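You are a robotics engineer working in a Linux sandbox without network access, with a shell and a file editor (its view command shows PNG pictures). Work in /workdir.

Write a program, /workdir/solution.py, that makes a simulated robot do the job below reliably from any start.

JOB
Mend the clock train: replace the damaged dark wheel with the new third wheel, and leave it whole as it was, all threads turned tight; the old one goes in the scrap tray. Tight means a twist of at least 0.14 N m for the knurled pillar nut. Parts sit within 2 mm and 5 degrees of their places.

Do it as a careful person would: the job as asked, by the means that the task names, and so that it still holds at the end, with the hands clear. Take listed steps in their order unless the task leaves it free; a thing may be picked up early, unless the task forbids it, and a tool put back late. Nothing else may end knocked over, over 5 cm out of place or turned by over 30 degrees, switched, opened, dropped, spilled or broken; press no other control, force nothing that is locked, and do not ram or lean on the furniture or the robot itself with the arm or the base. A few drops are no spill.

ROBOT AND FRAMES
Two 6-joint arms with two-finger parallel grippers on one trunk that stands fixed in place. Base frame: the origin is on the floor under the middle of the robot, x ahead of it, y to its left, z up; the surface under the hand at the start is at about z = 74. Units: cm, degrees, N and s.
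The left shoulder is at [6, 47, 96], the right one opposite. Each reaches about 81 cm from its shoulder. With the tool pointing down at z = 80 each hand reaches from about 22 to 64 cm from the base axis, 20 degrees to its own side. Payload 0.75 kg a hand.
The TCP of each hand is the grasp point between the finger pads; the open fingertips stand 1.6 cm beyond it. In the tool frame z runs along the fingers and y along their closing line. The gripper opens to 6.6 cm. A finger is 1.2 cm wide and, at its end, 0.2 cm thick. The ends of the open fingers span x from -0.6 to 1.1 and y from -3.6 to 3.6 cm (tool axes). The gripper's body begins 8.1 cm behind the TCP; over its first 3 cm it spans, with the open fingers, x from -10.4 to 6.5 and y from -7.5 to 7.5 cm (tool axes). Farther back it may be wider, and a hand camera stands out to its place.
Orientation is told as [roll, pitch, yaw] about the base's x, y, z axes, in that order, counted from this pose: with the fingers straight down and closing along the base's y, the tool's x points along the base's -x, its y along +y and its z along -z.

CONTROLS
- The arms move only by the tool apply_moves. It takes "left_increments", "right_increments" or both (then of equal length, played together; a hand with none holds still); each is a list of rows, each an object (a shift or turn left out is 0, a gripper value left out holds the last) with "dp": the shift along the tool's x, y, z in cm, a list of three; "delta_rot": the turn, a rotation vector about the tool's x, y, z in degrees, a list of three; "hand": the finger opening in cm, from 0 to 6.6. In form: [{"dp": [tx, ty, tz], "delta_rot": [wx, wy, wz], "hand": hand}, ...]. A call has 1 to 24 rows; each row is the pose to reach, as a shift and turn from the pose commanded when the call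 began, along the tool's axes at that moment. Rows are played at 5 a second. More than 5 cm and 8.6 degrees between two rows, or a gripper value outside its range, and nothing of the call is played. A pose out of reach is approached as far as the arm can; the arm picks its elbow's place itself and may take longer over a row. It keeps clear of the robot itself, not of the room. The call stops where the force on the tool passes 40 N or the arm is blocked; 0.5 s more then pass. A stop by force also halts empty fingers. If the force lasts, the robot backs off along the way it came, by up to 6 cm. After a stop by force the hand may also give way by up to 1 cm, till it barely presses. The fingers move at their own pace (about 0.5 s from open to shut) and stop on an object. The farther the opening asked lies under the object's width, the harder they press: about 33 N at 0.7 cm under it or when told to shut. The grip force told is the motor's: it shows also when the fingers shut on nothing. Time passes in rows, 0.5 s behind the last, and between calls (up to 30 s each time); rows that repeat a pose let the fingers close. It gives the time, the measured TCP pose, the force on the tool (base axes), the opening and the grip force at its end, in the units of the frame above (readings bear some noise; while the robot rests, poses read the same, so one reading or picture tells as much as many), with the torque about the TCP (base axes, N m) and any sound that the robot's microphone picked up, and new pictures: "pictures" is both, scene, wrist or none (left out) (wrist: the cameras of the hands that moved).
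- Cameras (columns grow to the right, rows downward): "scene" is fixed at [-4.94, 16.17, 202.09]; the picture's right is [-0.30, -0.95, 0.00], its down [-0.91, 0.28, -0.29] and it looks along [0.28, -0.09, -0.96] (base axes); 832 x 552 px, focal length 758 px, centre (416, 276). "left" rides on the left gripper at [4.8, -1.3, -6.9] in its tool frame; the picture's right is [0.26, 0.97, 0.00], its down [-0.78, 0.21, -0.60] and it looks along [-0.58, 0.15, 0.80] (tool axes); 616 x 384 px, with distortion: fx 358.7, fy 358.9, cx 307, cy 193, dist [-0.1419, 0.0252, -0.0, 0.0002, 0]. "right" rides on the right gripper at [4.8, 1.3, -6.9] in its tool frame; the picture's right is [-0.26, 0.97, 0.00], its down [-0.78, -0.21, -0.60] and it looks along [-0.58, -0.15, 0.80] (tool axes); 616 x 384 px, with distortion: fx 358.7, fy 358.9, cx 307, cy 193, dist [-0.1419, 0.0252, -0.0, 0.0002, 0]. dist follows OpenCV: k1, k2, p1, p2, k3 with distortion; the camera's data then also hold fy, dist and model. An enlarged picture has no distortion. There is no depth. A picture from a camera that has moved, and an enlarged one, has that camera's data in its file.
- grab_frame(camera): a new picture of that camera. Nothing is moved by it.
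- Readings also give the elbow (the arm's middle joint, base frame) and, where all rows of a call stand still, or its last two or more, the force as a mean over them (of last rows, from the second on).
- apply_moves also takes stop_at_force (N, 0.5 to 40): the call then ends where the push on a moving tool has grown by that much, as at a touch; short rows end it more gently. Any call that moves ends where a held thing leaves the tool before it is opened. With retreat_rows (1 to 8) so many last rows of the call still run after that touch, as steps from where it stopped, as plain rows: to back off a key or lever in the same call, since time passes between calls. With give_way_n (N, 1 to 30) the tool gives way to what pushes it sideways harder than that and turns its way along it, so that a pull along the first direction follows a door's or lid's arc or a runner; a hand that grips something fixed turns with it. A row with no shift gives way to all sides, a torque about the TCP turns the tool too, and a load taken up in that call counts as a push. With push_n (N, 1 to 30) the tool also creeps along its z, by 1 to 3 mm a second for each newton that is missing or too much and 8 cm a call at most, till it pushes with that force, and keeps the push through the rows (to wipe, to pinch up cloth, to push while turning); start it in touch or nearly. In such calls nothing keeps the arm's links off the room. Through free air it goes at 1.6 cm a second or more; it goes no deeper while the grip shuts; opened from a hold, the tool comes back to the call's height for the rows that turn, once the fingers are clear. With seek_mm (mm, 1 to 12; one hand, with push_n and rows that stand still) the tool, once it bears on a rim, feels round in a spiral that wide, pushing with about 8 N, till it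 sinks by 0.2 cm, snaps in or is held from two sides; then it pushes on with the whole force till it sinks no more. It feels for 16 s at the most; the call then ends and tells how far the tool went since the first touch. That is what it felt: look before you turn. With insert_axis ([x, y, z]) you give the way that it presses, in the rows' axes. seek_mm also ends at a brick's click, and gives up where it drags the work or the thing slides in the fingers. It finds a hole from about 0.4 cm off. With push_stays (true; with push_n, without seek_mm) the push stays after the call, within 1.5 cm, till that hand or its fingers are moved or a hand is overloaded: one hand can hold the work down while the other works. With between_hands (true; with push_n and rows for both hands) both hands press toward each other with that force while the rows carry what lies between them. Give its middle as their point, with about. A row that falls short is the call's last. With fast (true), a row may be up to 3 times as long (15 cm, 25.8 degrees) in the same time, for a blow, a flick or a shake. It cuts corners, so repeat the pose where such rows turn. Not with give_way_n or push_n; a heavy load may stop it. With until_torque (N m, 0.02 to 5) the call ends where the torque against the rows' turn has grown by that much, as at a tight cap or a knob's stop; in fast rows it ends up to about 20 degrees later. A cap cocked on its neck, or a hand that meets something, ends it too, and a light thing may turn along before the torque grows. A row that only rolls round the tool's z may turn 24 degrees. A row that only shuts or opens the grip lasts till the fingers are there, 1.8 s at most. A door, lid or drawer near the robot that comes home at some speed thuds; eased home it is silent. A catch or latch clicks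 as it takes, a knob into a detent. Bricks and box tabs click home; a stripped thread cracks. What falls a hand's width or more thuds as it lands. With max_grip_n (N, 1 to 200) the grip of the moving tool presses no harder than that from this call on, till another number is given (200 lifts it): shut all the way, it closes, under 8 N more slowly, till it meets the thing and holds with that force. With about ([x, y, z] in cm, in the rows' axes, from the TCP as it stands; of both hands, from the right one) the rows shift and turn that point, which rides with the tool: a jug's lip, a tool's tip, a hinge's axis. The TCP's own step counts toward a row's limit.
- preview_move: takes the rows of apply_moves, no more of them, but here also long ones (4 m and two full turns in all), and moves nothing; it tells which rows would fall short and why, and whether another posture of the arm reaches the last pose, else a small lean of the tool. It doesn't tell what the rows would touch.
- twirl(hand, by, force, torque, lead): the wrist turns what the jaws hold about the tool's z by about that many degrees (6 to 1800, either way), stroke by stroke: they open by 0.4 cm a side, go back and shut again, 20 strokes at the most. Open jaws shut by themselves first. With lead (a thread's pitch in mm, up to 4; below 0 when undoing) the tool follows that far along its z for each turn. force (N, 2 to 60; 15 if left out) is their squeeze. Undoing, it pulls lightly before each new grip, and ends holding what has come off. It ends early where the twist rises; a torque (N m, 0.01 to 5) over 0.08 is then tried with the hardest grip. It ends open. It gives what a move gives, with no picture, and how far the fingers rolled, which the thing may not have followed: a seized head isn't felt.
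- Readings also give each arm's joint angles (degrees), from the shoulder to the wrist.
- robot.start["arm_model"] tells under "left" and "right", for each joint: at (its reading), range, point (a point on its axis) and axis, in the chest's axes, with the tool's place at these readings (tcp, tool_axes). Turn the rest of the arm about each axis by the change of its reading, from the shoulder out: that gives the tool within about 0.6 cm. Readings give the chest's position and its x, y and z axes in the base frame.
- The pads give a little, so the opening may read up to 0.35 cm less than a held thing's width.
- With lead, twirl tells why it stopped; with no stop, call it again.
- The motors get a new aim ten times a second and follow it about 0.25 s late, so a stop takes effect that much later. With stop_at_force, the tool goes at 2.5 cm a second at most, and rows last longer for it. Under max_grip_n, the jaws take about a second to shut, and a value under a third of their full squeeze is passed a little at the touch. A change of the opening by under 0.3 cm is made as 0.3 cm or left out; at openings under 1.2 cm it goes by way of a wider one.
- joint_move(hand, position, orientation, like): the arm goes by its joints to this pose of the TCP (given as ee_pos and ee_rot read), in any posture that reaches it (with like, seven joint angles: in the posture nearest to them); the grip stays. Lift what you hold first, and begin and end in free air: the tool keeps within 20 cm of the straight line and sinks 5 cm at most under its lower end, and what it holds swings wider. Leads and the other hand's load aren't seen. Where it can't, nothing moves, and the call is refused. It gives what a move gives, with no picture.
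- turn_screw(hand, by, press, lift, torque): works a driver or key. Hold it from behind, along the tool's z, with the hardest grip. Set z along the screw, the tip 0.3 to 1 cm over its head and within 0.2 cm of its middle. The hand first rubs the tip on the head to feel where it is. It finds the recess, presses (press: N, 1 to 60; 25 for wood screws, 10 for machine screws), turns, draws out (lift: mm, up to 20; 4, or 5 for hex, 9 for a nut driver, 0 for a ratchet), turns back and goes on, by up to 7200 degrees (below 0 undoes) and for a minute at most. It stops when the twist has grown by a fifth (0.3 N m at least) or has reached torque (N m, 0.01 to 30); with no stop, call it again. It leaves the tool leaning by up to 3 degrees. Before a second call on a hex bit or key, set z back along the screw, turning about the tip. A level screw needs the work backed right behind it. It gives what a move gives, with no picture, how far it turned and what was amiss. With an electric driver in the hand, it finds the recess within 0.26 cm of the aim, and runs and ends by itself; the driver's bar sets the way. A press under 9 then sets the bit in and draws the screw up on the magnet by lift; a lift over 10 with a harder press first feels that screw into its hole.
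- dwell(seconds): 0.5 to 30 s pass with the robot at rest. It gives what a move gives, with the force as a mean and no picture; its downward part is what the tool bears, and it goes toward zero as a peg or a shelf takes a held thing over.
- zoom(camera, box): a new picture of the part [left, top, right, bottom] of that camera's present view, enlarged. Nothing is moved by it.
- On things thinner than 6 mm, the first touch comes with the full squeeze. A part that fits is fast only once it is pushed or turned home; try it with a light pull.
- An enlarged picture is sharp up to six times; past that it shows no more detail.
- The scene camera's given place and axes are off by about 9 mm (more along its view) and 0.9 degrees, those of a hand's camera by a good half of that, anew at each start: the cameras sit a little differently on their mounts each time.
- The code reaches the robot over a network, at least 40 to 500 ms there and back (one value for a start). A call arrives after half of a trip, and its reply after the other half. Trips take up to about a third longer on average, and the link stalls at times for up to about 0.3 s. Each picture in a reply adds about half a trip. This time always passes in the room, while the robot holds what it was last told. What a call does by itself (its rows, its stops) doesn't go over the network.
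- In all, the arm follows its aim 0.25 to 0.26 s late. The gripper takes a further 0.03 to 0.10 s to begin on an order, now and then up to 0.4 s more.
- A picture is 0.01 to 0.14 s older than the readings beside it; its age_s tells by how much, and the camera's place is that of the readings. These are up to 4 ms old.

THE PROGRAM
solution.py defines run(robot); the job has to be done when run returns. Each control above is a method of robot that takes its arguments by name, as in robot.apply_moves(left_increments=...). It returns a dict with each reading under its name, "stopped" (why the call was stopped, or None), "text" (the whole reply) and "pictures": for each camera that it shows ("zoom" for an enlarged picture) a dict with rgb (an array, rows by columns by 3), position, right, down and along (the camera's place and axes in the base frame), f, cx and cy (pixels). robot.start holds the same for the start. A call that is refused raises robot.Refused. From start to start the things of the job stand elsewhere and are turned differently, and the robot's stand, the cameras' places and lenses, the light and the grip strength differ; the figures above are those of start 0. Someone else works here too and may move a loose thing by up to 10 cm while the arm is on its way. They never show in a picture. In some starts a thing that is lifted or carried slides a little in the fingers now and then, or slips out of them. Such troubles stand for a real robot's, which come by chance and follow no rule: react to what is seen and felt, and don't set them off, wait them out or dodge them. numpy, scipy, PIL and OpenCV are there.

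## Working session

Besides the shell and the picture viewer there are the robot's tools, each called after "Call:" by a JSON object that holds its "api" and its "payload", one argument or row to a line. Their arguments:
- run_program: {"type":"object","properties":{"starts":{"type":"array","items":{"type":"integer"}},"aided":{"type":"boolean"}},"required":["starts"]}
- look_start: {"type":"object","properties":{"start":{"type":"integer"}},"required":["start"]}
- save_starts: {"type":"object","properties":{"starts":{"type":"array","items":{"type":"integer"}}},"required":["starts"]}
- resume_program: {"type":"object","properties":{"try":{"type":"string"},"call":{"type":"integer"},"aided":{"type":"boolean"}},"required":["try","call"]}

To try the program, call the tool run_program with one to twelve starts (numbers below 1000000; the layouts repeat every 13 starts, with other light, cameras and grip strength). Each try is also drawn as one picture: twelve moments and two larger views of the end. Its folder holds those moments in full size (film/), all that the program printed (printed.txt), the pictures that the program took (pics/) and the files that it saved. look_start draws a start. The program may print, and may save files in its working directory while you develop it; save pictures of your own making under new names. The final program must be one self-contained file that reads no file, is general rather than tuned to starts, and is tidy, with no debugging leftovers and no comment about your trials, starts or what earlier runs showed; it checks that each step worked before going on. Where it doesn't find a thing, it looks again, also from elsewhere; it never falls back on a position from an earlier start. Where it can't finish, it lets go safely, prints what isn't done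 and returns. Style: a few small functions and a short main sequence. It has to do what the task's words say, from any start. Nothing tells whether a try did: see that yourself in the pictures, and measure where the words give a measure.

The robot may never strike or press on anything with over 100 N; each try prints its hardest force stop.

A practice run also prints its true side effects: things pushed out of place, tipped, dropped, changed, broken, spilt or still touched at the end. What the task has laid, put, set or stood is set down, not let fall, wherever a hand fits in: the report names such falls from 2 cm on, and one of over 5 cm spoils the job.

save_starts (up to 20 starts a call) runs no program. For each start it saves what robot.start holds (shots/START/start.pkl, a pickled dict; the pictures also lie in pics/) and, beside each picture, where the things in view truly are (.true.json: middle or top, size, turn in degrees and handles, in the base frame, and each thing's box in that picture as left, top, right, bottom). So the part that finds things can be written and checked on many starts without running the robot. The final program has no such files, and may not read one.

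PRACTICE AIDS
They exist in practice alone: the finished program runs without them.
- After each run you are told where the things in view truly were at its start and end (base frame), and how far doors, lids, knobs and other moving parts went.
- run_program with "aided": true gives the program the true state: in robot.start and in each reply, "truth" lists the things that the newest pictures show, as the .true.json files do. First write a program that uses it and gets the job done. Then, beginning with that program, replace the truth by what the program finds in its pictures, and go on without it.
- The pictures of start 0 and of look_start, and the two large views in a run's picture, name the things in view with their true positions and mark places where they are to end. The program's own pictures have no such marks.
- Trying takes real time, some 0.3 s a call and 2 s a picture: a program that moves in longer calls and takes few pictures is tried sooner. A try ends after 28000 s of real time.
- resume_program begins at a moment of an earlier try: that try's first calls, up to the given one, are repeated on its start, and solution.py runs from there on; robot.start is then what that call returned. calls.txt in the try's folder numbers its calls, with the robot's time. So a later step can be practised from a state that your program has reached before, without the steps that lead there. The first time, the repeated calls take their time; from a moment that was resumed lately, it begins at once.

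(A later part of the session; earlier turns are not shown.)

View /tmp/a.png

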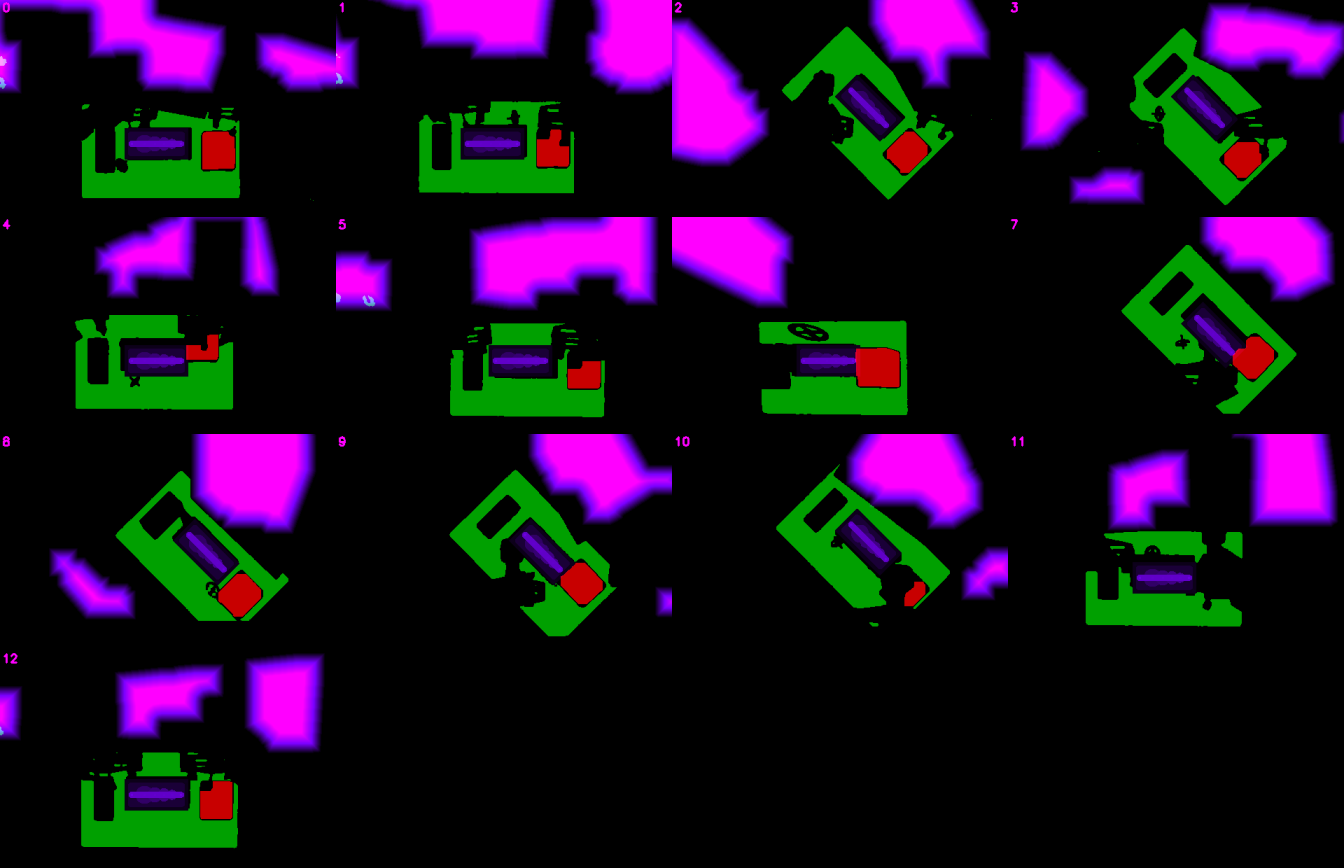

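```bash
cd /workdir; wc -l src/*.py dev/*.py; cat src/10_geom.py src/20_vision.py
```

```text
  105 src/10_geom.py
  268 src/20_vision.py
  109 src/30_shapes.py
  321 src/40_hand.py
  117 src/50_bench.py
   12 dev/an1.py
   10 dev/an2.py
   47 dev/ba1.py
   46 dev/base0.py
    6 dev/build.py
   28 dev/env.py
   20 dev/fing1.py
   21 dev/fing2.py
   23 dev/fing3.py
   28 dev/kin0.py
   11 dev/kin1.py
   11 dev/mont.py
   47 dev/mov1.py
   15 dev/plot.py
   11 dev/rect.py
   16 dev/t1.py
   24 dev/t2.py
   14 dev/t3.py
   42 dev/t4.py
   35 dev/t5.py
   51 dev/t6.py
   15 dev/t7.py
   66 dev/t_common.py
 1519 total
"""Mends the clock train: changes the damaged third wheel for the new one.

Units are cm, degrees and N. Poses are 4 x 4 matrices. The hands find their true place by fitting the
outlines of the movement, of their own fingers and of the part that they hold to their camera's picture.
"""
import copy
import functools

import cv2
import numpy as np
from scipy.optimize import least_squares
from scipy.spatial.transform import Rotation

UP = np.array([0., 0., 1.])
TOOL_DOWN = np.diag([-1., 1., -1.])


class Failed(Exception):
    """A step did not work."""


class Lost(Failed):
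    """A part left the fingers."""


# ---------------------------------------------------------------- geometry

def frame(rotation=np.eye(3), position=(0, 0, 0)):
    pose = np.eye(4)
    pose[:3, :3], pose[:3, 3] = rotation, position
    return pose


def turn(vector):
    return Rotation.from_rotvec(vector, degrees=True).as_matrix()


def turn_of(rotation):
    return Rotation.from_matrix(rotation).as_rotvec(degrees=True)


def inverse(pose):
    return frame(pose[:3, :3].T, -pose[:3, :3].T @ pose[:3, 3])


def carry(pose, points):
    return np.asarray(points, float) @ pose[:3, :3].T + pose[:3, 3]


def unit(vector):
    return np.asarray(vector, float) / np.linalg.norm(vector)


def heading(degrees):
    return np.array([np.cos(np.radians(degrees)), np.sin(np.radians(degrees)), 0.])


def bearing(vector):
    return np.degrees(np.arctan2(vector[1], vector[0]))


def wrap(degrees):
    return (degrees + 180) % 360 - 180


def angle(a, b):
    return np.degrees(np.arccos(np.clip(unit(a) @ unit(b), -1, 1)))


def shifted(pose, shift):
    return frame(pose[:3, :3], pose[:3, 3] + shift)


def nudged(pose, change):
    """The pose shifted by change[:3] and turned about its own origin by change[3:6]."""
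    return frame(turn(change[3:6]) @ pose[:3, :3], pose[:3, 3] + change[:3])


def swung(pose, point, vector):
    """The pose turned about a point."""
    return frame(turn(vector), point - turn(vector) @ point) @ pose


def difference(goal, pose):
    """The change that nudges the pose to the goal."""
    return np.r_[goal[:3, 3] - pose[:3, 3], turn_of(goal[:3, :3] @ pose[:3, :3].T)]


def spun(degrees, position=(0, 0, 0)):
    return frame(turn(UP * degrees), position)


def tool_pose(position, yaw, lean, point=(0, 0, 0)):
    """A point of the tool is at the position, the closing line is level, and the fingers lean toward the yaw."""
    rotation = turn(UP * yaw) @ turn([0, -lean, 0]) @ TOOL_DOWN
    return frame(rotation, position - rotation @ point)


def yaw_of(pose):
    return bearing(pose[:3, 1]) - 90


def ramp(value, low, high):
    return np.clip((value - low) / (high - low), 0, 1)


# ---------------------------------------------------------------- pictures and outline fitting

class View:
    """A picture without distortion, its camera's pose, and a mask of the pixels that count."""

    def __init__(self, picture):
        self.rgb = picture['rgb'].astype(np.float32)
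        self.valid = np.ones(self.rgb.shape[:2], np.uint8)
        self.f = float(picture['f'])
        self.centre = np.array([picture['cx'], picture['cy']]) - .5
        axes = np.c_[picture['right'], picture['down'], picture['along']]
        self.pose = frame(Rotation.from_matrix(axes).as_matrix(), picture['position'])
        self.contrasts = {}
        if 'dist' in picture:
            self.straighten(picture)

    def straighten(self, picture):
        lens = np.array([[self.f, 0, self.centre[0]], [0, picture['fy'], self.centre[1]], [0, 0, 1]])
        margin = np.array([40, 24])
        self.centre = self.centre + margin
        plain = np.array([[self.f, 0, self.centre[0]], [0, self.f, self.centre[1]], [0, 0, 1]])
        size = tuple(int(n) for n in self.rgb.shape[1::-1] + 2 * margin)
        maps = cv2.initUndistortRectifyMap(lens, np.array(picture['dist'], float), None, plain, size, cv2.CV_32FC1)
        self.rgb = cv2.remap(self.rgb, *maps, cv2.INTER_CUBIC, borderMode=cv2.BORDER_REPLICATE).clip(0, 255)
        self.valid = cv2.remap(self.valid, *maps, cv2.INTER_NEAREST)

    def pixels(self, points):
        """Where points given in the camera's frame appear."""
        return points[..., :2] / np.maximum(points[..., 2:], .5) * self.f + self.centre

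    def ray(self, pixel):
        return self.pose[:3, :3] @ np.r_[(np.asarray(pixel) - self.centre) / self.f, 1]

    def project(self, points):
        """Where points of the room appear."""
        return self.pixels(carry(inverse(self.pose), points))

    def without(self, shape):
        """The same view, less what a shape in the room covers."""
        view = copy.copy(self)
        view.valid, view.contrasts = self.valid.copy(), {}
        for _, corners in shape.solids:
            paint(view.valid, self.project(corners), 2, 0)
        return view

    def share(self, points, material):
        """How much the visible ones of some points in the room look like a material, on average."""
        pixels = self.project(points)
        seen = sample(self.valid, pixels)
        return np.sum(likeness(sample(self.rgb, pixels), material) * seen) / max(seen.sum(), 1)

    def contrast(self, material, step):
        """For eight directions, how far the material ends at each pixel of the picture thinned by step."""
        if (material, step) not in self.contrasts:
            like = cv2.blur(likeness(self.rgb, material).astype(np.float32), (step, step))[::step, ::step]
            both = np.dstack([like, self.valid[::step, ::step]])
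            sides = np.array([cv2.warpAffine(both, np.c_[np.eye(2), 1.3 * heading(45 * k)[:2]], like.shape[::-1])
                              for k in range(8)])
            inner, outer = sides, np.roll(sides, 4, 0)
            self.contrasts[material, step] = (inner[..., 0] - outer[..., 0]) * inner[..., 1] * outer[..., 1]
        return self.contrasts[material, step]


def sample(image, pixels):
    """The image's values at an array of pixel places; 0 outside it."""
    flat = pixels.reshape(-1, 2).astype(np.float32)
    grid = np.resize(flat, (len(flat) // 1000 + 1, 1000, 2))
    values = cv2.remap(image, grid, None, cv2.INTER_LINEAR)
    return values.reshape(-1, *image.shape[2:])[:len(flat)].reshape(pixels.shape[:-1] + image.shape[2:])


def likeness(rgb, material):
    """How much each colour looks like the material, from 0 to 1."""
    if material.startswith('no '):
        return 1 - likeness(rgb, material[3:])
    red, green, blue = np.moveaxis(np.log(rgb + 4), -1, 0)
    warm, yellow, light = red - green - .03, green - blue - .04, rgb.max(-1)
    tint = np.hypot(warm, yellow)
    if material == 'mat':
        return ramp(warm, -.06, -.16)
    if material == 'wood':
        return ramp(warm, -.1, .05)
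    if material == 'red':
        return ramp(warm, .45, .65) * ramp(yellow, .45, .3)
    if material == 'brass':
        glare = ramp(light, 195, 225) * ramp(warm, .17, .1) * ramp(yellow, .13, .22)
        return np.maximum(ramp(yellow, .36, .55) * ramp(light, 35, 60), glare)
    if material == 'dark':
        return ramp(warm, -.02, .08) * ramp(warm, .65, .45) * ramp(light, 150, 110)
    if material == 'paper':
        return ramp(tint, .3, .16) * ramp(light, 120, 150)
    if material == 'steel':
        return ramp(tint, .3, .16) * ramp(warm, -.17, -.09) * ramp(light, 55, 95)
    return ramp(tint, .22, .12) * ramp(light, 125, 85)


class Shape:
    """Convex solids, each a material and its corners. A solid hides those before it in the list.

    One with the material None only hides.
    """

    def __init__(self, solids):
        self.solids = solids
        self.points = np.vstack([corners for _, corners in solids])
        self.ends = np.cumsum([0] + [len(corners) for _, corners in solids])

    def __add__(self, other):
        return Shape(self.solids + other.solids)

    def moved(self, pose):
        return Shape([(material, carry(pose, corners)) for material, corners in self.solids])


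def paint(mask, pixels, margin, value):
    hull = cv2.convexHull(pixels.clip(-5000, 5000).round().astype(np.int32))
    cv2.fillConvexPoly(mask, hull, value)
    if margin:
        cv2.polylines(mask, [hull], True, value, 2 * margin)


class Outline:
    """Probes along the visible outline of a shape whose corners appear at the given pixels."""

    def __init__(self, valid, shape, pixels, spacing=4):
        free = valid.copy()
        rows, self.materials = [np.zeros((0, 4))], [material for material, _ in shape.solids]
        for index in reversed(range(len(shape.solids))):
            own = pixels[shape.ends[index]:shape.ends[index + 1]]
            if self.materials[index]:
                rows.append(self.probes(own, shape.ends[index], index, free, spacing))
            paint(free, own, int(spacing > 3) * 2, 0)
        rows = np.vstack(rows)
        self.first, self.second, self.solid = rows[:, :3].astype(int).T
        self.share = rows[:, 3:]
        along = pixels[self.second] - pixels[self.first]
        self.along = along / np.linalg.norm(along, axis=1, keepdims=True)
        self.normal = self.along[:, ::-1] * [1, -1]

    @staticmethod
    def probes(own, offset, index, free, spacing):
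        first = cv2.convexHull(own.astype(np.float32), returnPoints=False)[:, 0]
        second = np.roll(first, -1)
        run = np.r_[0, np.cumsum(np.linalg.norm(own[second] - own[first], axis=1))]
        steps = np.linspace(0, run[-1], int(np.clip(run[-1] / spacing, 16, 1500)), endpoint=False)
        side = np.searchsorted(run, steps, 'right').clip(1, len(first)) - 1
        share = (steps - run[side]) / np.maximum(np.diff(run)[side], 1e-9)
        at = own[first[side]] + share[:, None] * (own[second[side]] - own[first[side]])
        rows = np.c_[first[side] + offset, second[side] + offset, np.full(len(side), index), share]
        return rows[sample(free, at) > 0]

    def at(self, pixels):
        return pixels[self.first] * (1 - self.share) + pixels[self.second] * self.share

    def likeness(self, colours):
        """For colours in rows, one row a probe: their likeness to that probe's material."""
        result = np.zeros(colours.shape[:-1])
        for index in np.unique(self.solid):
            result[self.solid == index] = likeness(colours[self.solid == index], self.materials[index])
        return result


def find_edges(view, outline, pixels, reach):
    """For each probe, the best edge within reach along its normal, and how sure it is."""
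    at = outline.at(pixels)
    steps = np.arange(-reach - 3, reach + 4)
    line = at[:, None] + steps[:, None] * outline.normal[:, None]
    colours = np.mean([sample(view.rgb, line + side * outline.along[:, None]) for side in (-1, 0, 1)], 0)
    like = outline.likeness(colours)
    slope = np.linalg.norm(colours[:, 2:] - colours[:, :-2], axis=2) / (colours[:, 1:-1].max(2) + 60)
    inner, outer = np.maximum(like[:, :-6], like[:, 1:-5]), np.minimum(like[:, 6:], like[:, 5:-1])
    peak = (slope[:, 2:-2] >= slope[:, 1:-3]) & (slope[:, 2:-2] >= slope[:, 3:-1])
    score = np.minimum(slope[:, 2:-2], .4) * peak * (inner - outer).clip(0) * sample(view.valid, line[:, 6:])
    best = np.argmax(score * (1 - .5 * (steps[3:-3] / reach) ** 2), 1)
    row = np.arange(len(at))
    before, here, after = (slope[row, best + k] for k in (1, 2, 3))
    fine = ((before - after) / np.minimum(2 * (before + after - 2 * here), -1e-6)).clip(-.5, .5)
    return at + (best - reach + fine)[:, None] * outline.normal, ramp(score[row, best], .01, .08)


class Fit:
    """Fits parameters to outlines. Each term is (view, shape, its corners in the camera's frame by parameters).

    spread is how far each parameter may lie from 0. After the fit, support is the share of the outline
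    that lies on edges, count their number and doubt the parameters' covariance.
    """

    def __init__(self, terms, spread, start=None, reaches=(10, 6, 3, 3)):
        self.terms, self.spread = terms, np.asarray(spread, float)
        self.x = np.zeros(len(spread)) if start is None else np.array(start, float)
        for reach in reaches:
            self.matches = [self.match(term, reach) for term in terms]
            self.solve(max(.7, reach / 5))
        sure = np.concatenate([sure for _, _, sure in self.matches])
        self.count = float(np.sum(sure * (np.abs(self.misses(self.x)) < 1.5)))
        self.support = self.count / max(len(sure), 1)
        self.merit = self.count * self.support

    def match(self, term, reach):
        view, shape, corners = term
        pixels = view.pixels(corners(self.x))
        outline = Outline(cv2.erode(view.valid, np.ones((5, 5), np.uint8), borderValue=0), shape, pixels)
        return (outline, *find_edges(view, outline, pixels, reach))

    def misses(self, x):
        return np.concatenate([np.sum((outline.at(view.pixels(corners(x))) - edges) * outline.normal, 1)
                               for (view, _, corners), (outline, edges, _) in zip(self.terms, self.matches)])

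    def solve(self, tolerance):
        sure = np.concatenate([sure for _, _, sure in self.matches])
        prior, misses = np.diag(self.spread ** -2), self.misses(self.x)
        slopes = np.array([(self.misses(self.x + step) - misses) / 1e-4 for step in np.eye(len(self.x)) * 1e-4]).T
        for _ in range(6):
            weighted = slopes.T * (.15 * sure / (1 + (misses / tolerance) ** 2) / tolerance ** 2)
            self.doubt = np.linalg.inv(weighted @ slopes + prior)
            self.x = self.x - self.doubt @ (weighted @ misses + prior @ self.x)
            misses = self.misses(self.x)


def best_slide(view, shape, pixels, reach, step):
    """The slide across the picture that lays a shape's outline best on its materials' borders, and its score."""
    outline = Outline(np.ones_like(view.valid), shape, pixels, spacing=2 * step)
    span = int(reach / step)
    score = np.zeros((2 * span + 1, 2 * span + 1), np.float32)
    ways = np.round(bearing(outline.normal.T) / 45).astype(int) % 8
    for (x, y), way, solid in zip((outline.at(pixels) / step).round().astype(int) - span, ways, outline.solid):
        patch = view.contrast(outline.materials[solid], step)[way, max(y, 0):y + 2 * span + 1, max(x, 0):x + 2 * span + 1]
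        score[max(-y, 0):, max(-x, 0):][:len(patch), :patch.shape[1]] += patch
    score = cv2.GaussianBlur(score, (3, 3), .7) / (len(ways) + 10)
    return (np.array(np.unravel_index(score.argmax(), score.shape)[::-1]) - span) * step, score.max()


def slide_along_table(view, shape_from, pose, reach):
    """Slides a thing by up to reach cm to where the view shows it best: its score, and its pose there.

    shape_from gives the thing's shape as seen from a point in its own frame.
    """
    shape = shape_from(carry(inverse(pose), view.pose[:3, 3])).moved(pose)
    middle = shape.points.mean(0)
    scale = view.f / max(carry(inverse(view.pose), middle)[2], 5)
    slide, score = best_slide(view, shape, view.project(shape.points), reach * scale, int(.17 * scale + .5) or 1)
    ray = view.ray(view.project(middle) + slide)
    return score, shifted(pose, view.pose[:3, 3] + ray * (middle[2] - view.pose[2, 3]) / ray[2] - middle)


def refine(view, shape_from, pose, pivot, spread, reaches=(8, 5, 3, 3)):
    """Fits a thing's pose, which may change by spread along and about the axes of the pose pivot."""
    shape = shape_from(carry(inverse(pose), view.pose[:3, 3]))
    before, after = inverse(view.pose) @ pivot, inverse(pivot) @ pose
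    points = carry(after, shape.points)
    fit = Fit([(view, shape, lambda x: carry(before @ nudged(np.eye(4), x), points))], spread, reaches=reaches)
    fit.pose = pivot @ nudged(np.eye(4), fit.x) @ after
    return fit


def candidates(view, shape_from, guesses, reach):
    """The guessed poses, each slid to its best place, the likeliest first."""
    slid = [slide_along_table(view, shape_from, pose, reach) for pose in guesses]
    return [pose for _, pose in sorted(slid, key=lambda each: -each[0])]


def locate(view, shape_from, guesses, reach, spread):
    """The best fit of a thing that lies within reach of one of the guessed poses."""
    middle = shape_from(UP * 50).points.mean(0)
    fits = [refine(view, shape_from, pose, frame(position=carry(pose, middle)), spread, (12, 8, 5, 3, 3))
            for pose in candidates(view, shape_from, guesses, reach)[:4]]
    return max(fits, key=lambda fit: fit.merit)
```

```bash
cd /workdir; cat src/30_shapes.py src/40_hand.py
```

```text
# ---------------------------------------------------------------- what the things look like
# The movement's frame: x along the train from the barrel to the escape wheel, z up from the table top.
# A loose part's frame has its origin in the middle of its underside (a wheel's: at its lower pivot's end).

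TABLE = 74.0
PLATE_TOP, WHEEL_SEAT, BRIDGE_SEAT, NUT_SEAT, STUD_TOP = 2.2, 1.6, 7.6, 8.0, 9.0
PILLARS = (-8.7, 8.7)
ARBORS = {'barrel': -4.2, 'centre': -.476, 'third': 2.747, 'escape': 5.58}
DISCS = {'barrel': (3.1, .7, 2.5), 'centre': (2.6, 2.8, 3.05), 'third': (2.2, 3.5, 3.75), 'escape': (1.65, 4.2, 4.45)}
OPENINGS = {'third': 1.6, 'escape': 1.1}
CORNERS = [(a, b) for a in (-1, 1) for b in (-1, 1)]
FINGERTIP = np.array([.25, 0, 1.6])


def circle(radius, z, x=0., y=0., sides=24):
    around = np.linspace(0, 2 * np.pi, sides, endpoint=False)
    return np.c_[x + radius * np.cos(around), y + radius * np.sin(around), np.full(sides, z)]


def cylinder(radius, low, high, x=0., y=0., sides=24):
    return np.vstack([circle(radius, z, x, y, sides) for z in (low, high)])


def slab(half_x, half_y, rounding, low, high):
    return np.vstack([cylinder(rounding, low, high, a * (half_x - rounding), b * (half_y - rounding))
                      for a, b in CORNERS])


def lattice(low, high, spacing=1.3):
    """Points that fill a box."""
    axes = [np.linspace(a, b, int(np.ceil((b - a) / spacing)) + 1) for a, b in zip(low, high)]
    return np.stack(np.meshgrid(*axes), -1).reshape(-1, 3)


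GRIPPER_BODY = np.vstack([lattice((-3.5, -7.5, -12), (3.5, 7.5, -8), 2), lattice((-10.4, -2.6, -14), (-4, 2.6, -9.7), 2),
                          lattice((3.5, -2.8, -8.5), (6.5, 2.8, -6)), lattice((-4, -4, -24), (6, 4, -14), 4)])


@functools.cache
def finger_points(gap):
    """Points on both fingers, in the tool's frame."""
    points = []
    for z in np.r_[1.6:-2:-.4, -2:-8:-1]:
        low, high, thick = (np.interp(z, [-4.5, -1.4, 1.6], values)
                            for values in ([-2.3, -1.07, -.25], [2.2, 1.42, .75], [3, 1.33, .15]))
        points += [(x, side * (gap / 2 + y), z) for x in np.linspace(low, high, 5)
                   for y in (0, thick / 2, thick) for side in (-1, 1)]
    return np.array(points)


def fingers_shape(gap):
    """The last 3 cm of both fingers, in the tool's frame; what lies behind only hides."""
    solids = []
    for side in (-1, 1):
        tip = [(x, y, 1.6) for x in (-.25, .75) for y in (0, .15)]
        rear = [(-1.07, .17, -1.4), (1.3, .17, -1.4), (-1.07, 1.33, -1.4), (1.42, 1.33, -1.4)]
        root = [(x, y, z) for x in (-1.3, 1.6) for y in (0, 1.7) for z in (-1.1, -2.5)]
        root += [(x, y, -4.5) for x in (-2.3, 2.2) for y in (0, 3)]
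        for material, corners in (('black', tip + rear), (None, root)):
            solids.append((material, (np.array(corners) + [0, gap / 2, 0]) * [1, side, 1]))
    return Shape(solids)


def bridge_shape(eye=None):
    jewels = [('steel', circle(.38, .4, x)) for x in ARBORS.values()]
    return Shape([('brass', slab(9.7, 1, .99, 0, .4))] + jewels)


def nut_shape(eye=None):
    """Only its top counts, since its side mirrors what is around."""
    top = np.vstack([circle(1.02, 1.4, sides=48), circle(1.05, 1.2, sides=48)])
    return Shape([(None, cylinder(.65, 0, .3)), ('steel', top), ('no steel', circle(.325, 1.4))])


def wheel_shape(name, material, eye):
    """A wheel as seen from a point: the nearer solids come last."""
    radius, low, high = DISCS[name]
    lower = [('steel', cylinder(.15, 0, .6)), ('steel', cylinder(.3, .6, low - .9)),
             ('steel', cylinder(.47, low - .9, low - .2))]
    upper = [(None, cylinder(.5, high, high + .25)), ('steel', cylinder(.3, high + .25, 6)),
             ('steel', cylinder(.15, 6, 6.55))]
    disc, toward = [(material, cylinder(radius, low, high, sides=48))], unit(eye - UP * low)
    if abs(toward[2]) > .35:
        opening = circle(OPENINGS[name], low, sides=48)
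        opening[opening[:, :2] @ toward[:2] * toward[2] > 0, 2] = high
        disc.append(('no ' + material, opening))
    return Shape(lower + disc + upper if toward[2] > 0 else upper[::-1] + disc + lower[::-1])


def movement_shape(fitted):
    """The movement with those of 'third', 'escape', 'bridge' and the nuts (named by their x) that are fitted."""
    solids = [('wood', slab(11.2, 5.48, .15, 0, 1))]
    solids += [('steel', circle(.36, 1.15, a * 10.4, b * 4.7)) for a, b in CORNERS]
    solids += [('brass', slab(10, 4.2, 1, 1.8, PLATE_TOP))]
    solids += [('steel', circle(.36, PLATE_TOP, a * 8.6, b * 3)) for a, b in CORNERS]
    wheels = [name for name in ARBORS if name in fitted | {'barrel', 'centre'}]
    solids += [('no brass', circle(.17, PLATE_TOP, ARBORS[name])) for name in ARBORS if name not in wheels]
    for name in wheels:
        radius, low, high = DISCS[name]
        solids += [(None, cylinder(radius, WHEEL_SEAT + low, WHEEL_SEAT + high, ARBORS[name])),
                   (None, cylinder(.35, PLATE_TOP, 8.2, ARBORS[name]))]
    solids += [(None, cylinder(.7, PLATE_TOP, BRIDGE_SEAT, x)) for x in PILLARS]
    if 'bridge' in fitted:
        solids += bridge_shape().moved(frame(position=UP * BRIDGE_SEAT)).solids
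    for x in PILLARS:
        solids += [(None, cylinder(1.15, NUT_SEAT, 9.4, x) if x in fitted else cylinder(.3, BRIDGE_SEAT, STUD_TOP, x))]
    return Shape(solids)

# ---------------------------------------------------------------- the arms

MOVING_JOINTS = [0, 1, 3, 4, 5, 6]


class Chain:
    """An arm's kinematics, from the model that the robot gives."""

    def __init__(self, start, side):
        model = start['arm_model'][side]
        chest = frame(np.array(start['chest axes']).T, start['chest position'])
        self.at, self.limits = (np.array(model[key], float)[MOVING_JOINTS] for key in ('at', 'range'))
        self.points = carry(chest, model['point'])[MOVING_JOINTS]
        self.axes = np.array([unit(chest[:3, :3] @ model['axis'][j]) for j in MOVING_JOINTS])
        self.tool = chest @ frame(Rotation.from_matrix(np.array(model['tool_axes']).T).as_matrix(), model['tcp'])
        self.shoulder = self.points[1]
        self.arm_length = sum(np.linalg.norm(self.points[b] - self.points[a]) for a, b in ((1, 2), (2, 4)))
        self.hand_length = np.linalg.norm(self.tool[:3, 3] - self.points[4])

    def forward(self, joints):
        """The tool's pose, and its change (as nudged takes it) for a degree of each joint."""
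        pose, points, axes = np.eye(4), [], []
        for point, axis, rotation in zip(self.points, self.axes, turn(self.axes * (joints - self.at)[:, None])):
            points.append(carry(pose, point))
            axes.append(pose[:3, :3] @ axis)
            pose = pose @ frame(rotation, point - rotation @ point)
        pose = pose @ self.tool
        return pose, np.c_[np.radians(np.cross(axes, pose[:3, 3] - points)), axes].T

    def slack(self, pose):
        """How much farther the arm could stretch toward the wrist's place."""
        return self.arm_length - np.linalg.norm(pose[:3, 3] - self.hand_length * pose[:3, 2] - self.shoulder)

    def usual_joints(self, goal):
        """A first guess of the joint angles for a pose."""
        outward = bearing(goal[:3, 3] - self.hand_length * goal[:3, 2] - self.shoulder)
        sense = np.sign(self.axes[0, 2])
        return np.array([sense * outward, -15, 60, 0, 85, wrap(sense * (outward - yaw_of(goal)))])

    def solve(self, goal, joints):
        """Joint angles near the given ones that reach the goal, or None."""
        if self.slack(goal) < .02:
            return None
        joints = np.array(joints, float)
        for _ in range(25):
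            pose, slopes = self.forward(joints)
            miss = difference(goal, pose)
            if np.abs(miss).max() < 1e-3:
                joints[5] = wrap(joints[5])
                inside = np.all((joints > self.limits[:, 0] + 3) & (joints < self.limits[:, 1] - 3))
                return joints if inside else None
            step = np.linalg.solve(slopes.T @ slopes + 1e-7 * np.eye(6), slopes.T @ miss)
            joints += step * min(1, 25 / np.abs(step).max())
            joints[2] = max(joints[2], 3)
        return None


class Hand:
    """One arm with its gripper and camera.

    The readings are off, so their error is learnt from pictures of the movement: joint offsets, a shift
    of the base, and a rest that holds only near the last picture. The joints stick, so each is aimed beyond
    its goal by the lag that it has shown in that direction.
    """
    ERROR_SPREAD = np.r_[1.5, 1.5, 1.5, 3, 3, 3, 1.8, 1.8, .5, .07, .07, .07, .25, .25, .25]

    def __init__(self, robot, side):
        self.robot, self.side = robot, side
        self.chain = Chain(robot.start, side)
        self.error, self.error_doubt = np.zeros(15), np.diag(self.ERROR_SPREAD ** 2)
        self.lag = np.array([[-.29, -1.8, -.85, -.1, -.08, -.25], [.29, -.45, -.15, .1, .08, .25]])
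        self.take(robot.start)
        self.aim = None
        self.last_sight = self.reading
        self.first_view = View(robot.start['pictures'][side])
        self.mount = inverse(self.reading) @ self.first_view.pose
        self.part, self.hold = None, None

    def take(self, reply):
        value = {key[len(self.side) + 1:]: item for key, item in reply.items() if key.startswith(self.side + '_')}
        self.reply = reply
        self.reading = frame(Rotation.from_euler('xyz', value['ee_rot'], degrees=True).as_matrix() @ TOOL_DOWN,
                             value['ee_pos'])
        self.gap, self.squeeze = value['finger_gap'], value['grasp_force']
        self.force, self.torque = np.array(value['wrist_force']), np.array(value['ft_torque'])
        joints = np.array(value['joint angles'])[MOVING_JOINTS]
        finer = self.chain.solve(self.reading, joints)
        self.joints = joints if finer is None or np.abs(finer - joints).max() > 1 else finer

    def error_map(self, joints):
        return np.c_[self.chain.forward(joints)[1], np.eye(6)[:, :3], np.eye(6)]

    @property
    def pose(self):
        """Where the tool truly is."""
        return nudged(self.reading, self.error_map(self.joints) @ self.error)

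    @property
    def load(self):
        """The shape of the part that is held, in the tool's frame."""
        return self.part.shape(carry(inverse(self.hold), self.mount[:3, 3])).moved(self.hold)

    def joints_for(self, goal, near=None):
        """The joint readings at which the tool is truly at the goal, or None."""
        joints = self.chain.usual_joints(goal) if near is None else near
        for _ in range(3 if near is None else 2):
            if joints is not None:
                joints = self.chain.solve(nudged(goal, -self.error_map(joints) @ self.error), joints)
        return joints

    def doubt_here(self):
        """Lets the local part of the error fade with the way gone since the last picture."""
        gone = difference(self.reading, self.last_sight)
        keep = np.r_[np.ones(9), np.full(6, .9 * np.exp(-np.linalg.norm(gone / [8, 8, 8, 30, 30, 30])))]
        self.error = self.error * keep
        self.error_doubt = self.error_doubt * np.outer(keep, keep) + np.diag((1 - keep ** 2) * self.ERROR_SPREAD ** 2)
        self.last_sight = self.reading
        slopes = self.error_map(self.joints)
        return slopes @ self.error_doubt @ slopes.T

    def learn(self, change, doubt):
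        """Takes in that the tool was seen at nudged(self.pose, change)."""
        slopes = self.error_map(self.joints)
        gain = self.error_doubt @ slopes.T @ np.linalg.inv(slopes @ self.error_doubt @ slopes.T + doubt)
        self.error = self.error + gain @ change
        self.error_doubt = self.error_doubt - gain @ slopes @ self.error_doubt

    def jump(self, pose):
        """Goes to a pose as read, which makes the commanded pose known."""
        angles = Rotation.from_matrix(pose[:3, :3] @ TOOL_DOWN).as_euler('xyz', degrees=True)
        like = np.insert(self.joints, 2, 0).tolist()
        self.take(self.robot.joint_move(hand=self.side, position=pose[:3, 3].tolist(), orientation=angles.tolist(),
                                        like=like))
        self.aim = self.chain.solve(pose, self.joints)

    def play(self, aims, gap=None, fast=False, **options):
        """Commands a row for each set of joint angles, more where the step is long; tells whether all were played."""
        rows, start = [], self.aim
        for aim in aims:
            count = self.rows_between(start, aim, *((13, 25.4) if fast else (4.6, 8.2)))
            rows += list(np.linspace(start, aim, count + 1)[1:])
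            start = aim
        for first in range(0, len(rows), 24):
            back = inverse(self.chain.forward(self.aim)[0])
            steps = [back @ self.chain.forward(row)[0] for row in rows[first:first + 24]]
            increments = [{'dp': step[:3, 3].tolist(), 'delta_rot': turn_of(step[:3, :3]).tolist(),
                           **({} if gap is None else {'hand': float(gap)})} for step in steps]
            self.take(self.robot.apply_moves(**{self.side + '_increments': increments}, fast=fast, **options))
            self.aim = self.joints if self.reply['stopped'] else rows[first:first + 24][-1]
            if self.part and gap is None and self.gap < self.part.width - .4:
                raise Lost(f'the {self.part.name} slipped out of the fingers')
            if self.reply['stopped']:
                return False
        return True

    def rows_between(self, start, end, shift, swing):
        """How many rows it takes from one set of joint angles to another, by at most so much a row."""
        poses = [self.chain.forward(q)[0] for q in np.linspace(start, end, int(np.abs(end - start).max() / 30) + 2)]
        steps = np.array([difference(b, a) for a, b in zip(poses, poses[1:])])
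        size = max(np.linalg.norm(steps[:, :3], axis=1).max() / shift, np.linalg.norm(steps[:, 3:], axis=1).max() / swing)
        return max(1, int(np.ceil(size * len(steps) * (1 if len(steps) == 1 and size <= 1 else 1.06))))

    def aim_at(self, joints, before):
        """What to command to get from one set of joint angles to another."""
        return joints + self.lag.mean(0) + np.clip((joints - before) / .03, -1, 1) * (self.lag[1] - self.lag[0]) / 2

    def note_lag(self, before, ways):
        """Learns from the joints that were to move in free air, each up (1) or down (-1)."""
        for j in np.flatnonzero(ways):
            edge = int(ways[j] > 0)
            change = self.aim[j] - self.joints[j] - self.lag[edge, j]
            if (self.joints[j] - before[j]) * ways[j] > .1 or change * ways[j] > 0 or j > 2:
                self.lag[edge, j] += .35 * np.clip(change, -.6, .6)
                self.lag[1 - edge, j] += (.35 if j > 2 else .15) * np.clip(change, -.6, .6)

    def aims_along(self, path, least=0.):
        """What to command for a path of joint angles; a joint that steps by less than least is left slack."""
        return [self.aim_at(b, b - (b - a) * (np.abs(b - a) > least)) for a, b in zip(path, path[1:])]

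    def follow(self, path, speed=4., free=True, **options):
        """Goes through a list of joint angles, by speed cm a row."""
        rows = [self.joints]
        for joints in path:
            count = self.rows_between(rows[-1], joints, speed, min(7.5, 4 * speed))
            rows += list(np.linspace(rows[-1], joints, count + 1)[1:])
        aims = self.aims_along(rows)
        done = self.play(aims + aims[-1:], **options)
        if free and (not done or np.abs(self.joints - path[-1]).max() > 5):
            self.jump(shifted(self.reading, UP))
            raise Failed(f'the {self.side} arm was held up on its way')
        if free:
            last_leg = path[-1] - ([rows[0]] + list(path))[-2]
            self.note_lag(rows[0], np.sign(last_leg) * (np.abs(last_leg) > .3))
        return done

    def straight(self, start, goal, joints):
        """The joint angles along the straight way between two true poses, or None."""
        way, path = difference(goal, start), [joints]
        count = int(max(np.linalg.norm(way[:3]) / 3, np.linalg.norm(way[3:]) / 8)) + 1
        for share in np.arange(1, count + 1) / count:
            path.append(self.joints_for(nudged(start, way * share), path[-1]))
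            if path[-1] is None:
                return None
        return path[1:]

    def line(self, goal, **options):
        """Goes straight to a true pose."""
        path = self.straight(self.pose, goal, self.joints)
        if path is None:
            raise Failed(f'a place is out of the {self.side} arm\'s reach')
        return self.follow(path, **options)

    def circle_down(self, start, depth, point, radius):
        """Sinks from a pose while the wrist takes a point of the tool round a widening circle."""
        ends = [self.joints_for(shifted(start, -UP * z), self.joints) for z in (0, depth)]
        wrist = np.linalg.inv(self.slopes_at(point)[:2, 3:5])
        path = [self.joints]
        for share in np.linspace(0, 1, 23):
            offset = radius * min(.4 + share, 8 - 8 * share, 1) * heading(share * 22 * 50)[:2]
            path.append(ends[0] + (ends[1] - ends[0]) * min(1.15 * share, 1) + np.r_[0, 0, 0, wrist @ offset, 0])
        aims = [np.r_[self.aim_at(ends[1], ends[0])[:3] - ends[1][:3] + joints[:3], aim[3:]]
                for joints, aim in zip(path[1:], self.aims_along(path))]
        self.play(aims + aims[-1:])

    def slopes_at(self, point):
        """How a point of the tool shifts, and how the tool turns, for a degree of each joint."""
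        pose, slopes = self.chain.forward(self.joints)
        slopes[:3] += np.radians(np.cross(slopes[3:].T, pose[:3, :3] @ point)).T
        return slopes

    def settle(self, goal, point=FINGERTIP, across=.07, height=.12, tries=5):
        """Brings a point of the tool to its place in the goal pose; the wrist takes up what the arm cannot."""
        target = carry(goal, point)
        for _ in range(tries):
            pose = self.pose
            miss = np.r_[target - carry(pose, point), difference(goal, pose)[3:]]
            if np.linalg.norm(miss[:2]) < across and abs(miss[2]) < height and np.linalg.norm(miss[3:]) < 1.5:
                return True
            step = self.best_step(self.slopes_at(point), miss, np.array([across / 3, across / 3, height, .7, .7, .7]))
            before = self.joints
            if not self.play([self.aim_at(before + step, before)]):
                return False
            self.note_lag(before, np.sign(step))
        return False

    @staticmethod
    def best_step(slopes, miss, tolerance):
        """The joint step that best cancels a miss, leaving out the joints that would have too little to do."""
        least, used = np.array([.15, .15, .25, 0, 0, .3]), np.ones(6, bool)
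        while True:
            step = np.zeros(6)
            step[used] = np.linalg.lstsq(slopes[:, used] / tolerance[:, None], miss / tolerance, rcond=None)[0]
            idle = used & (np.abs(step) < least)
            if not idle.any():
                return step
            used[np.argmax(np.where(idle, 1 - np.abs(step) / (least + 1e-9), -1))] = False

    def grip(self, gap):
        self.play([self.aim] * 2, gap)

    def picture(self):
        view = View(self.robot.grab_frame(camera=self.side)['pictures'][self.side])
        view.pose = self.pose @ self.mount
        return view

    def unhidden(self, view):
        """A picture of this hand less what the fingers and their load hide."""
        shape = fingers_shape(self.gap) + self.load if self.part else fingers_shape(self.gap)
        return view.without(shape.moved(self.pose))

    def find_mount(self, views):
        """Finds how the camera sits, from the open fingers in its pictures."""
        shape, given = fingers_shape(self.gap), self.mount
        trials = []
        for depth in np.arange(-1.5, 1.6, .3):
            points = carry(inverse(shifted(given, given[:3, 2] * depth)), shape.points)
            for view in views:
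                slide, score = best_slide(view, shape, view.pixels(points), 64, 3)
                trials.append((score, given[:3, 2] * depth - given[:3, :2] @ slide / view.f * points[0, 2]))
        terms = [(view, shape, lambda x: carry(inverse(nudged(given, x)), shape.points)) for view in views]
        fits = [Fit(terms, [.6] * 3 + [.35] * 3, np.r_[shift, 0, 0, 0], (16, 10, 5, 3, 3))
                for _, shift in sorted(trials, key=lambda trial: -trial[0])[:4]]
        best = max(fits, key=lambda fit: fit.support)
        if best.support > .6:
            self.mount = nudged(given, best.x)
        return best.support > .6

    def sight(self, view, shape):
        """Corrects the tool's place, and the view's, from a picture of a shape that stands in the room."""
        spread = np.sqrt(np.diag(self.doubt_here())) + [.08, .08, .08, .3, .3, .3]
        pose, seen = self.pose, self.unhidden(view)
        terms = [(seen, shape, lambda x: carry(inverse(nudged(pose, x) @ self.mount), shape.points))]
        fits = [Fit(terms, spread, reaches=(8, 5, 3, 3))]
        lost = spread[3:].max() > 1.5
        if lost or fits[0].support < .5:
            for yaw in (-7, -3.5, 0, 3.5, 7) if lost else (0,):
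                turned = swung(pose, shape.points.mean(0), UP * yaw)
                pixels = seen.pixels(terms[0][2](difference(turned, pose)))
                slide, _ = best_slide(seen, shape, pixels, 130 if lost else 40, 4)
                camera = turned @ self.mount
                swing = camera[:3, :2] @ np.degrees([slide[1], -slide[0]]) / view.f
                start = difference(swung(turned, camera[:3, 3], swing), pose)
                fits.append(Fit(terms, spread + [.2, .2, .2, .7, .7, .7], start, (20, 12, 8, 5, 3, 3)))
        fit = max(fits, key=lambda each: each.merit)
        if fit.support < (.55 if lost else .4) or fit.count < (120 if lost else 40):
            return False
        self.learn(fit.x, fit.doubt + np.diag([.01, .01, .01, .03, .03, .03]) ** 2)
        view.pose = self.pose @ self.mount
        return True

    def gauge(self, view, least):
        """Measures how the held part sits between the pads; tells whether it was seen well enough."""
        seen = view if self.part.shape is nut_shape else view.without(fingers_shape(self.gap).moved(self.pose))
        pads = self.pose @ frame(position=FINGERTIP - UP * .4)
        fits = [refine(seen, self.part.shape, pads @ frame(turn([0, tilt, 0])) @ inverse(pads) @ self.pose @ self.hold,
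                       pads, [.3, .05, .3, 1.2, 8, 1.2], (14, 9, 5, 3, 3)) for tilt in (0, -10, 10)]
        fit = max(fits, key=lambda each: each.merit)
        if fit.support > least:
            self.hold = inverse(self.pose) @ fit.pose
        return fit.support > least
```

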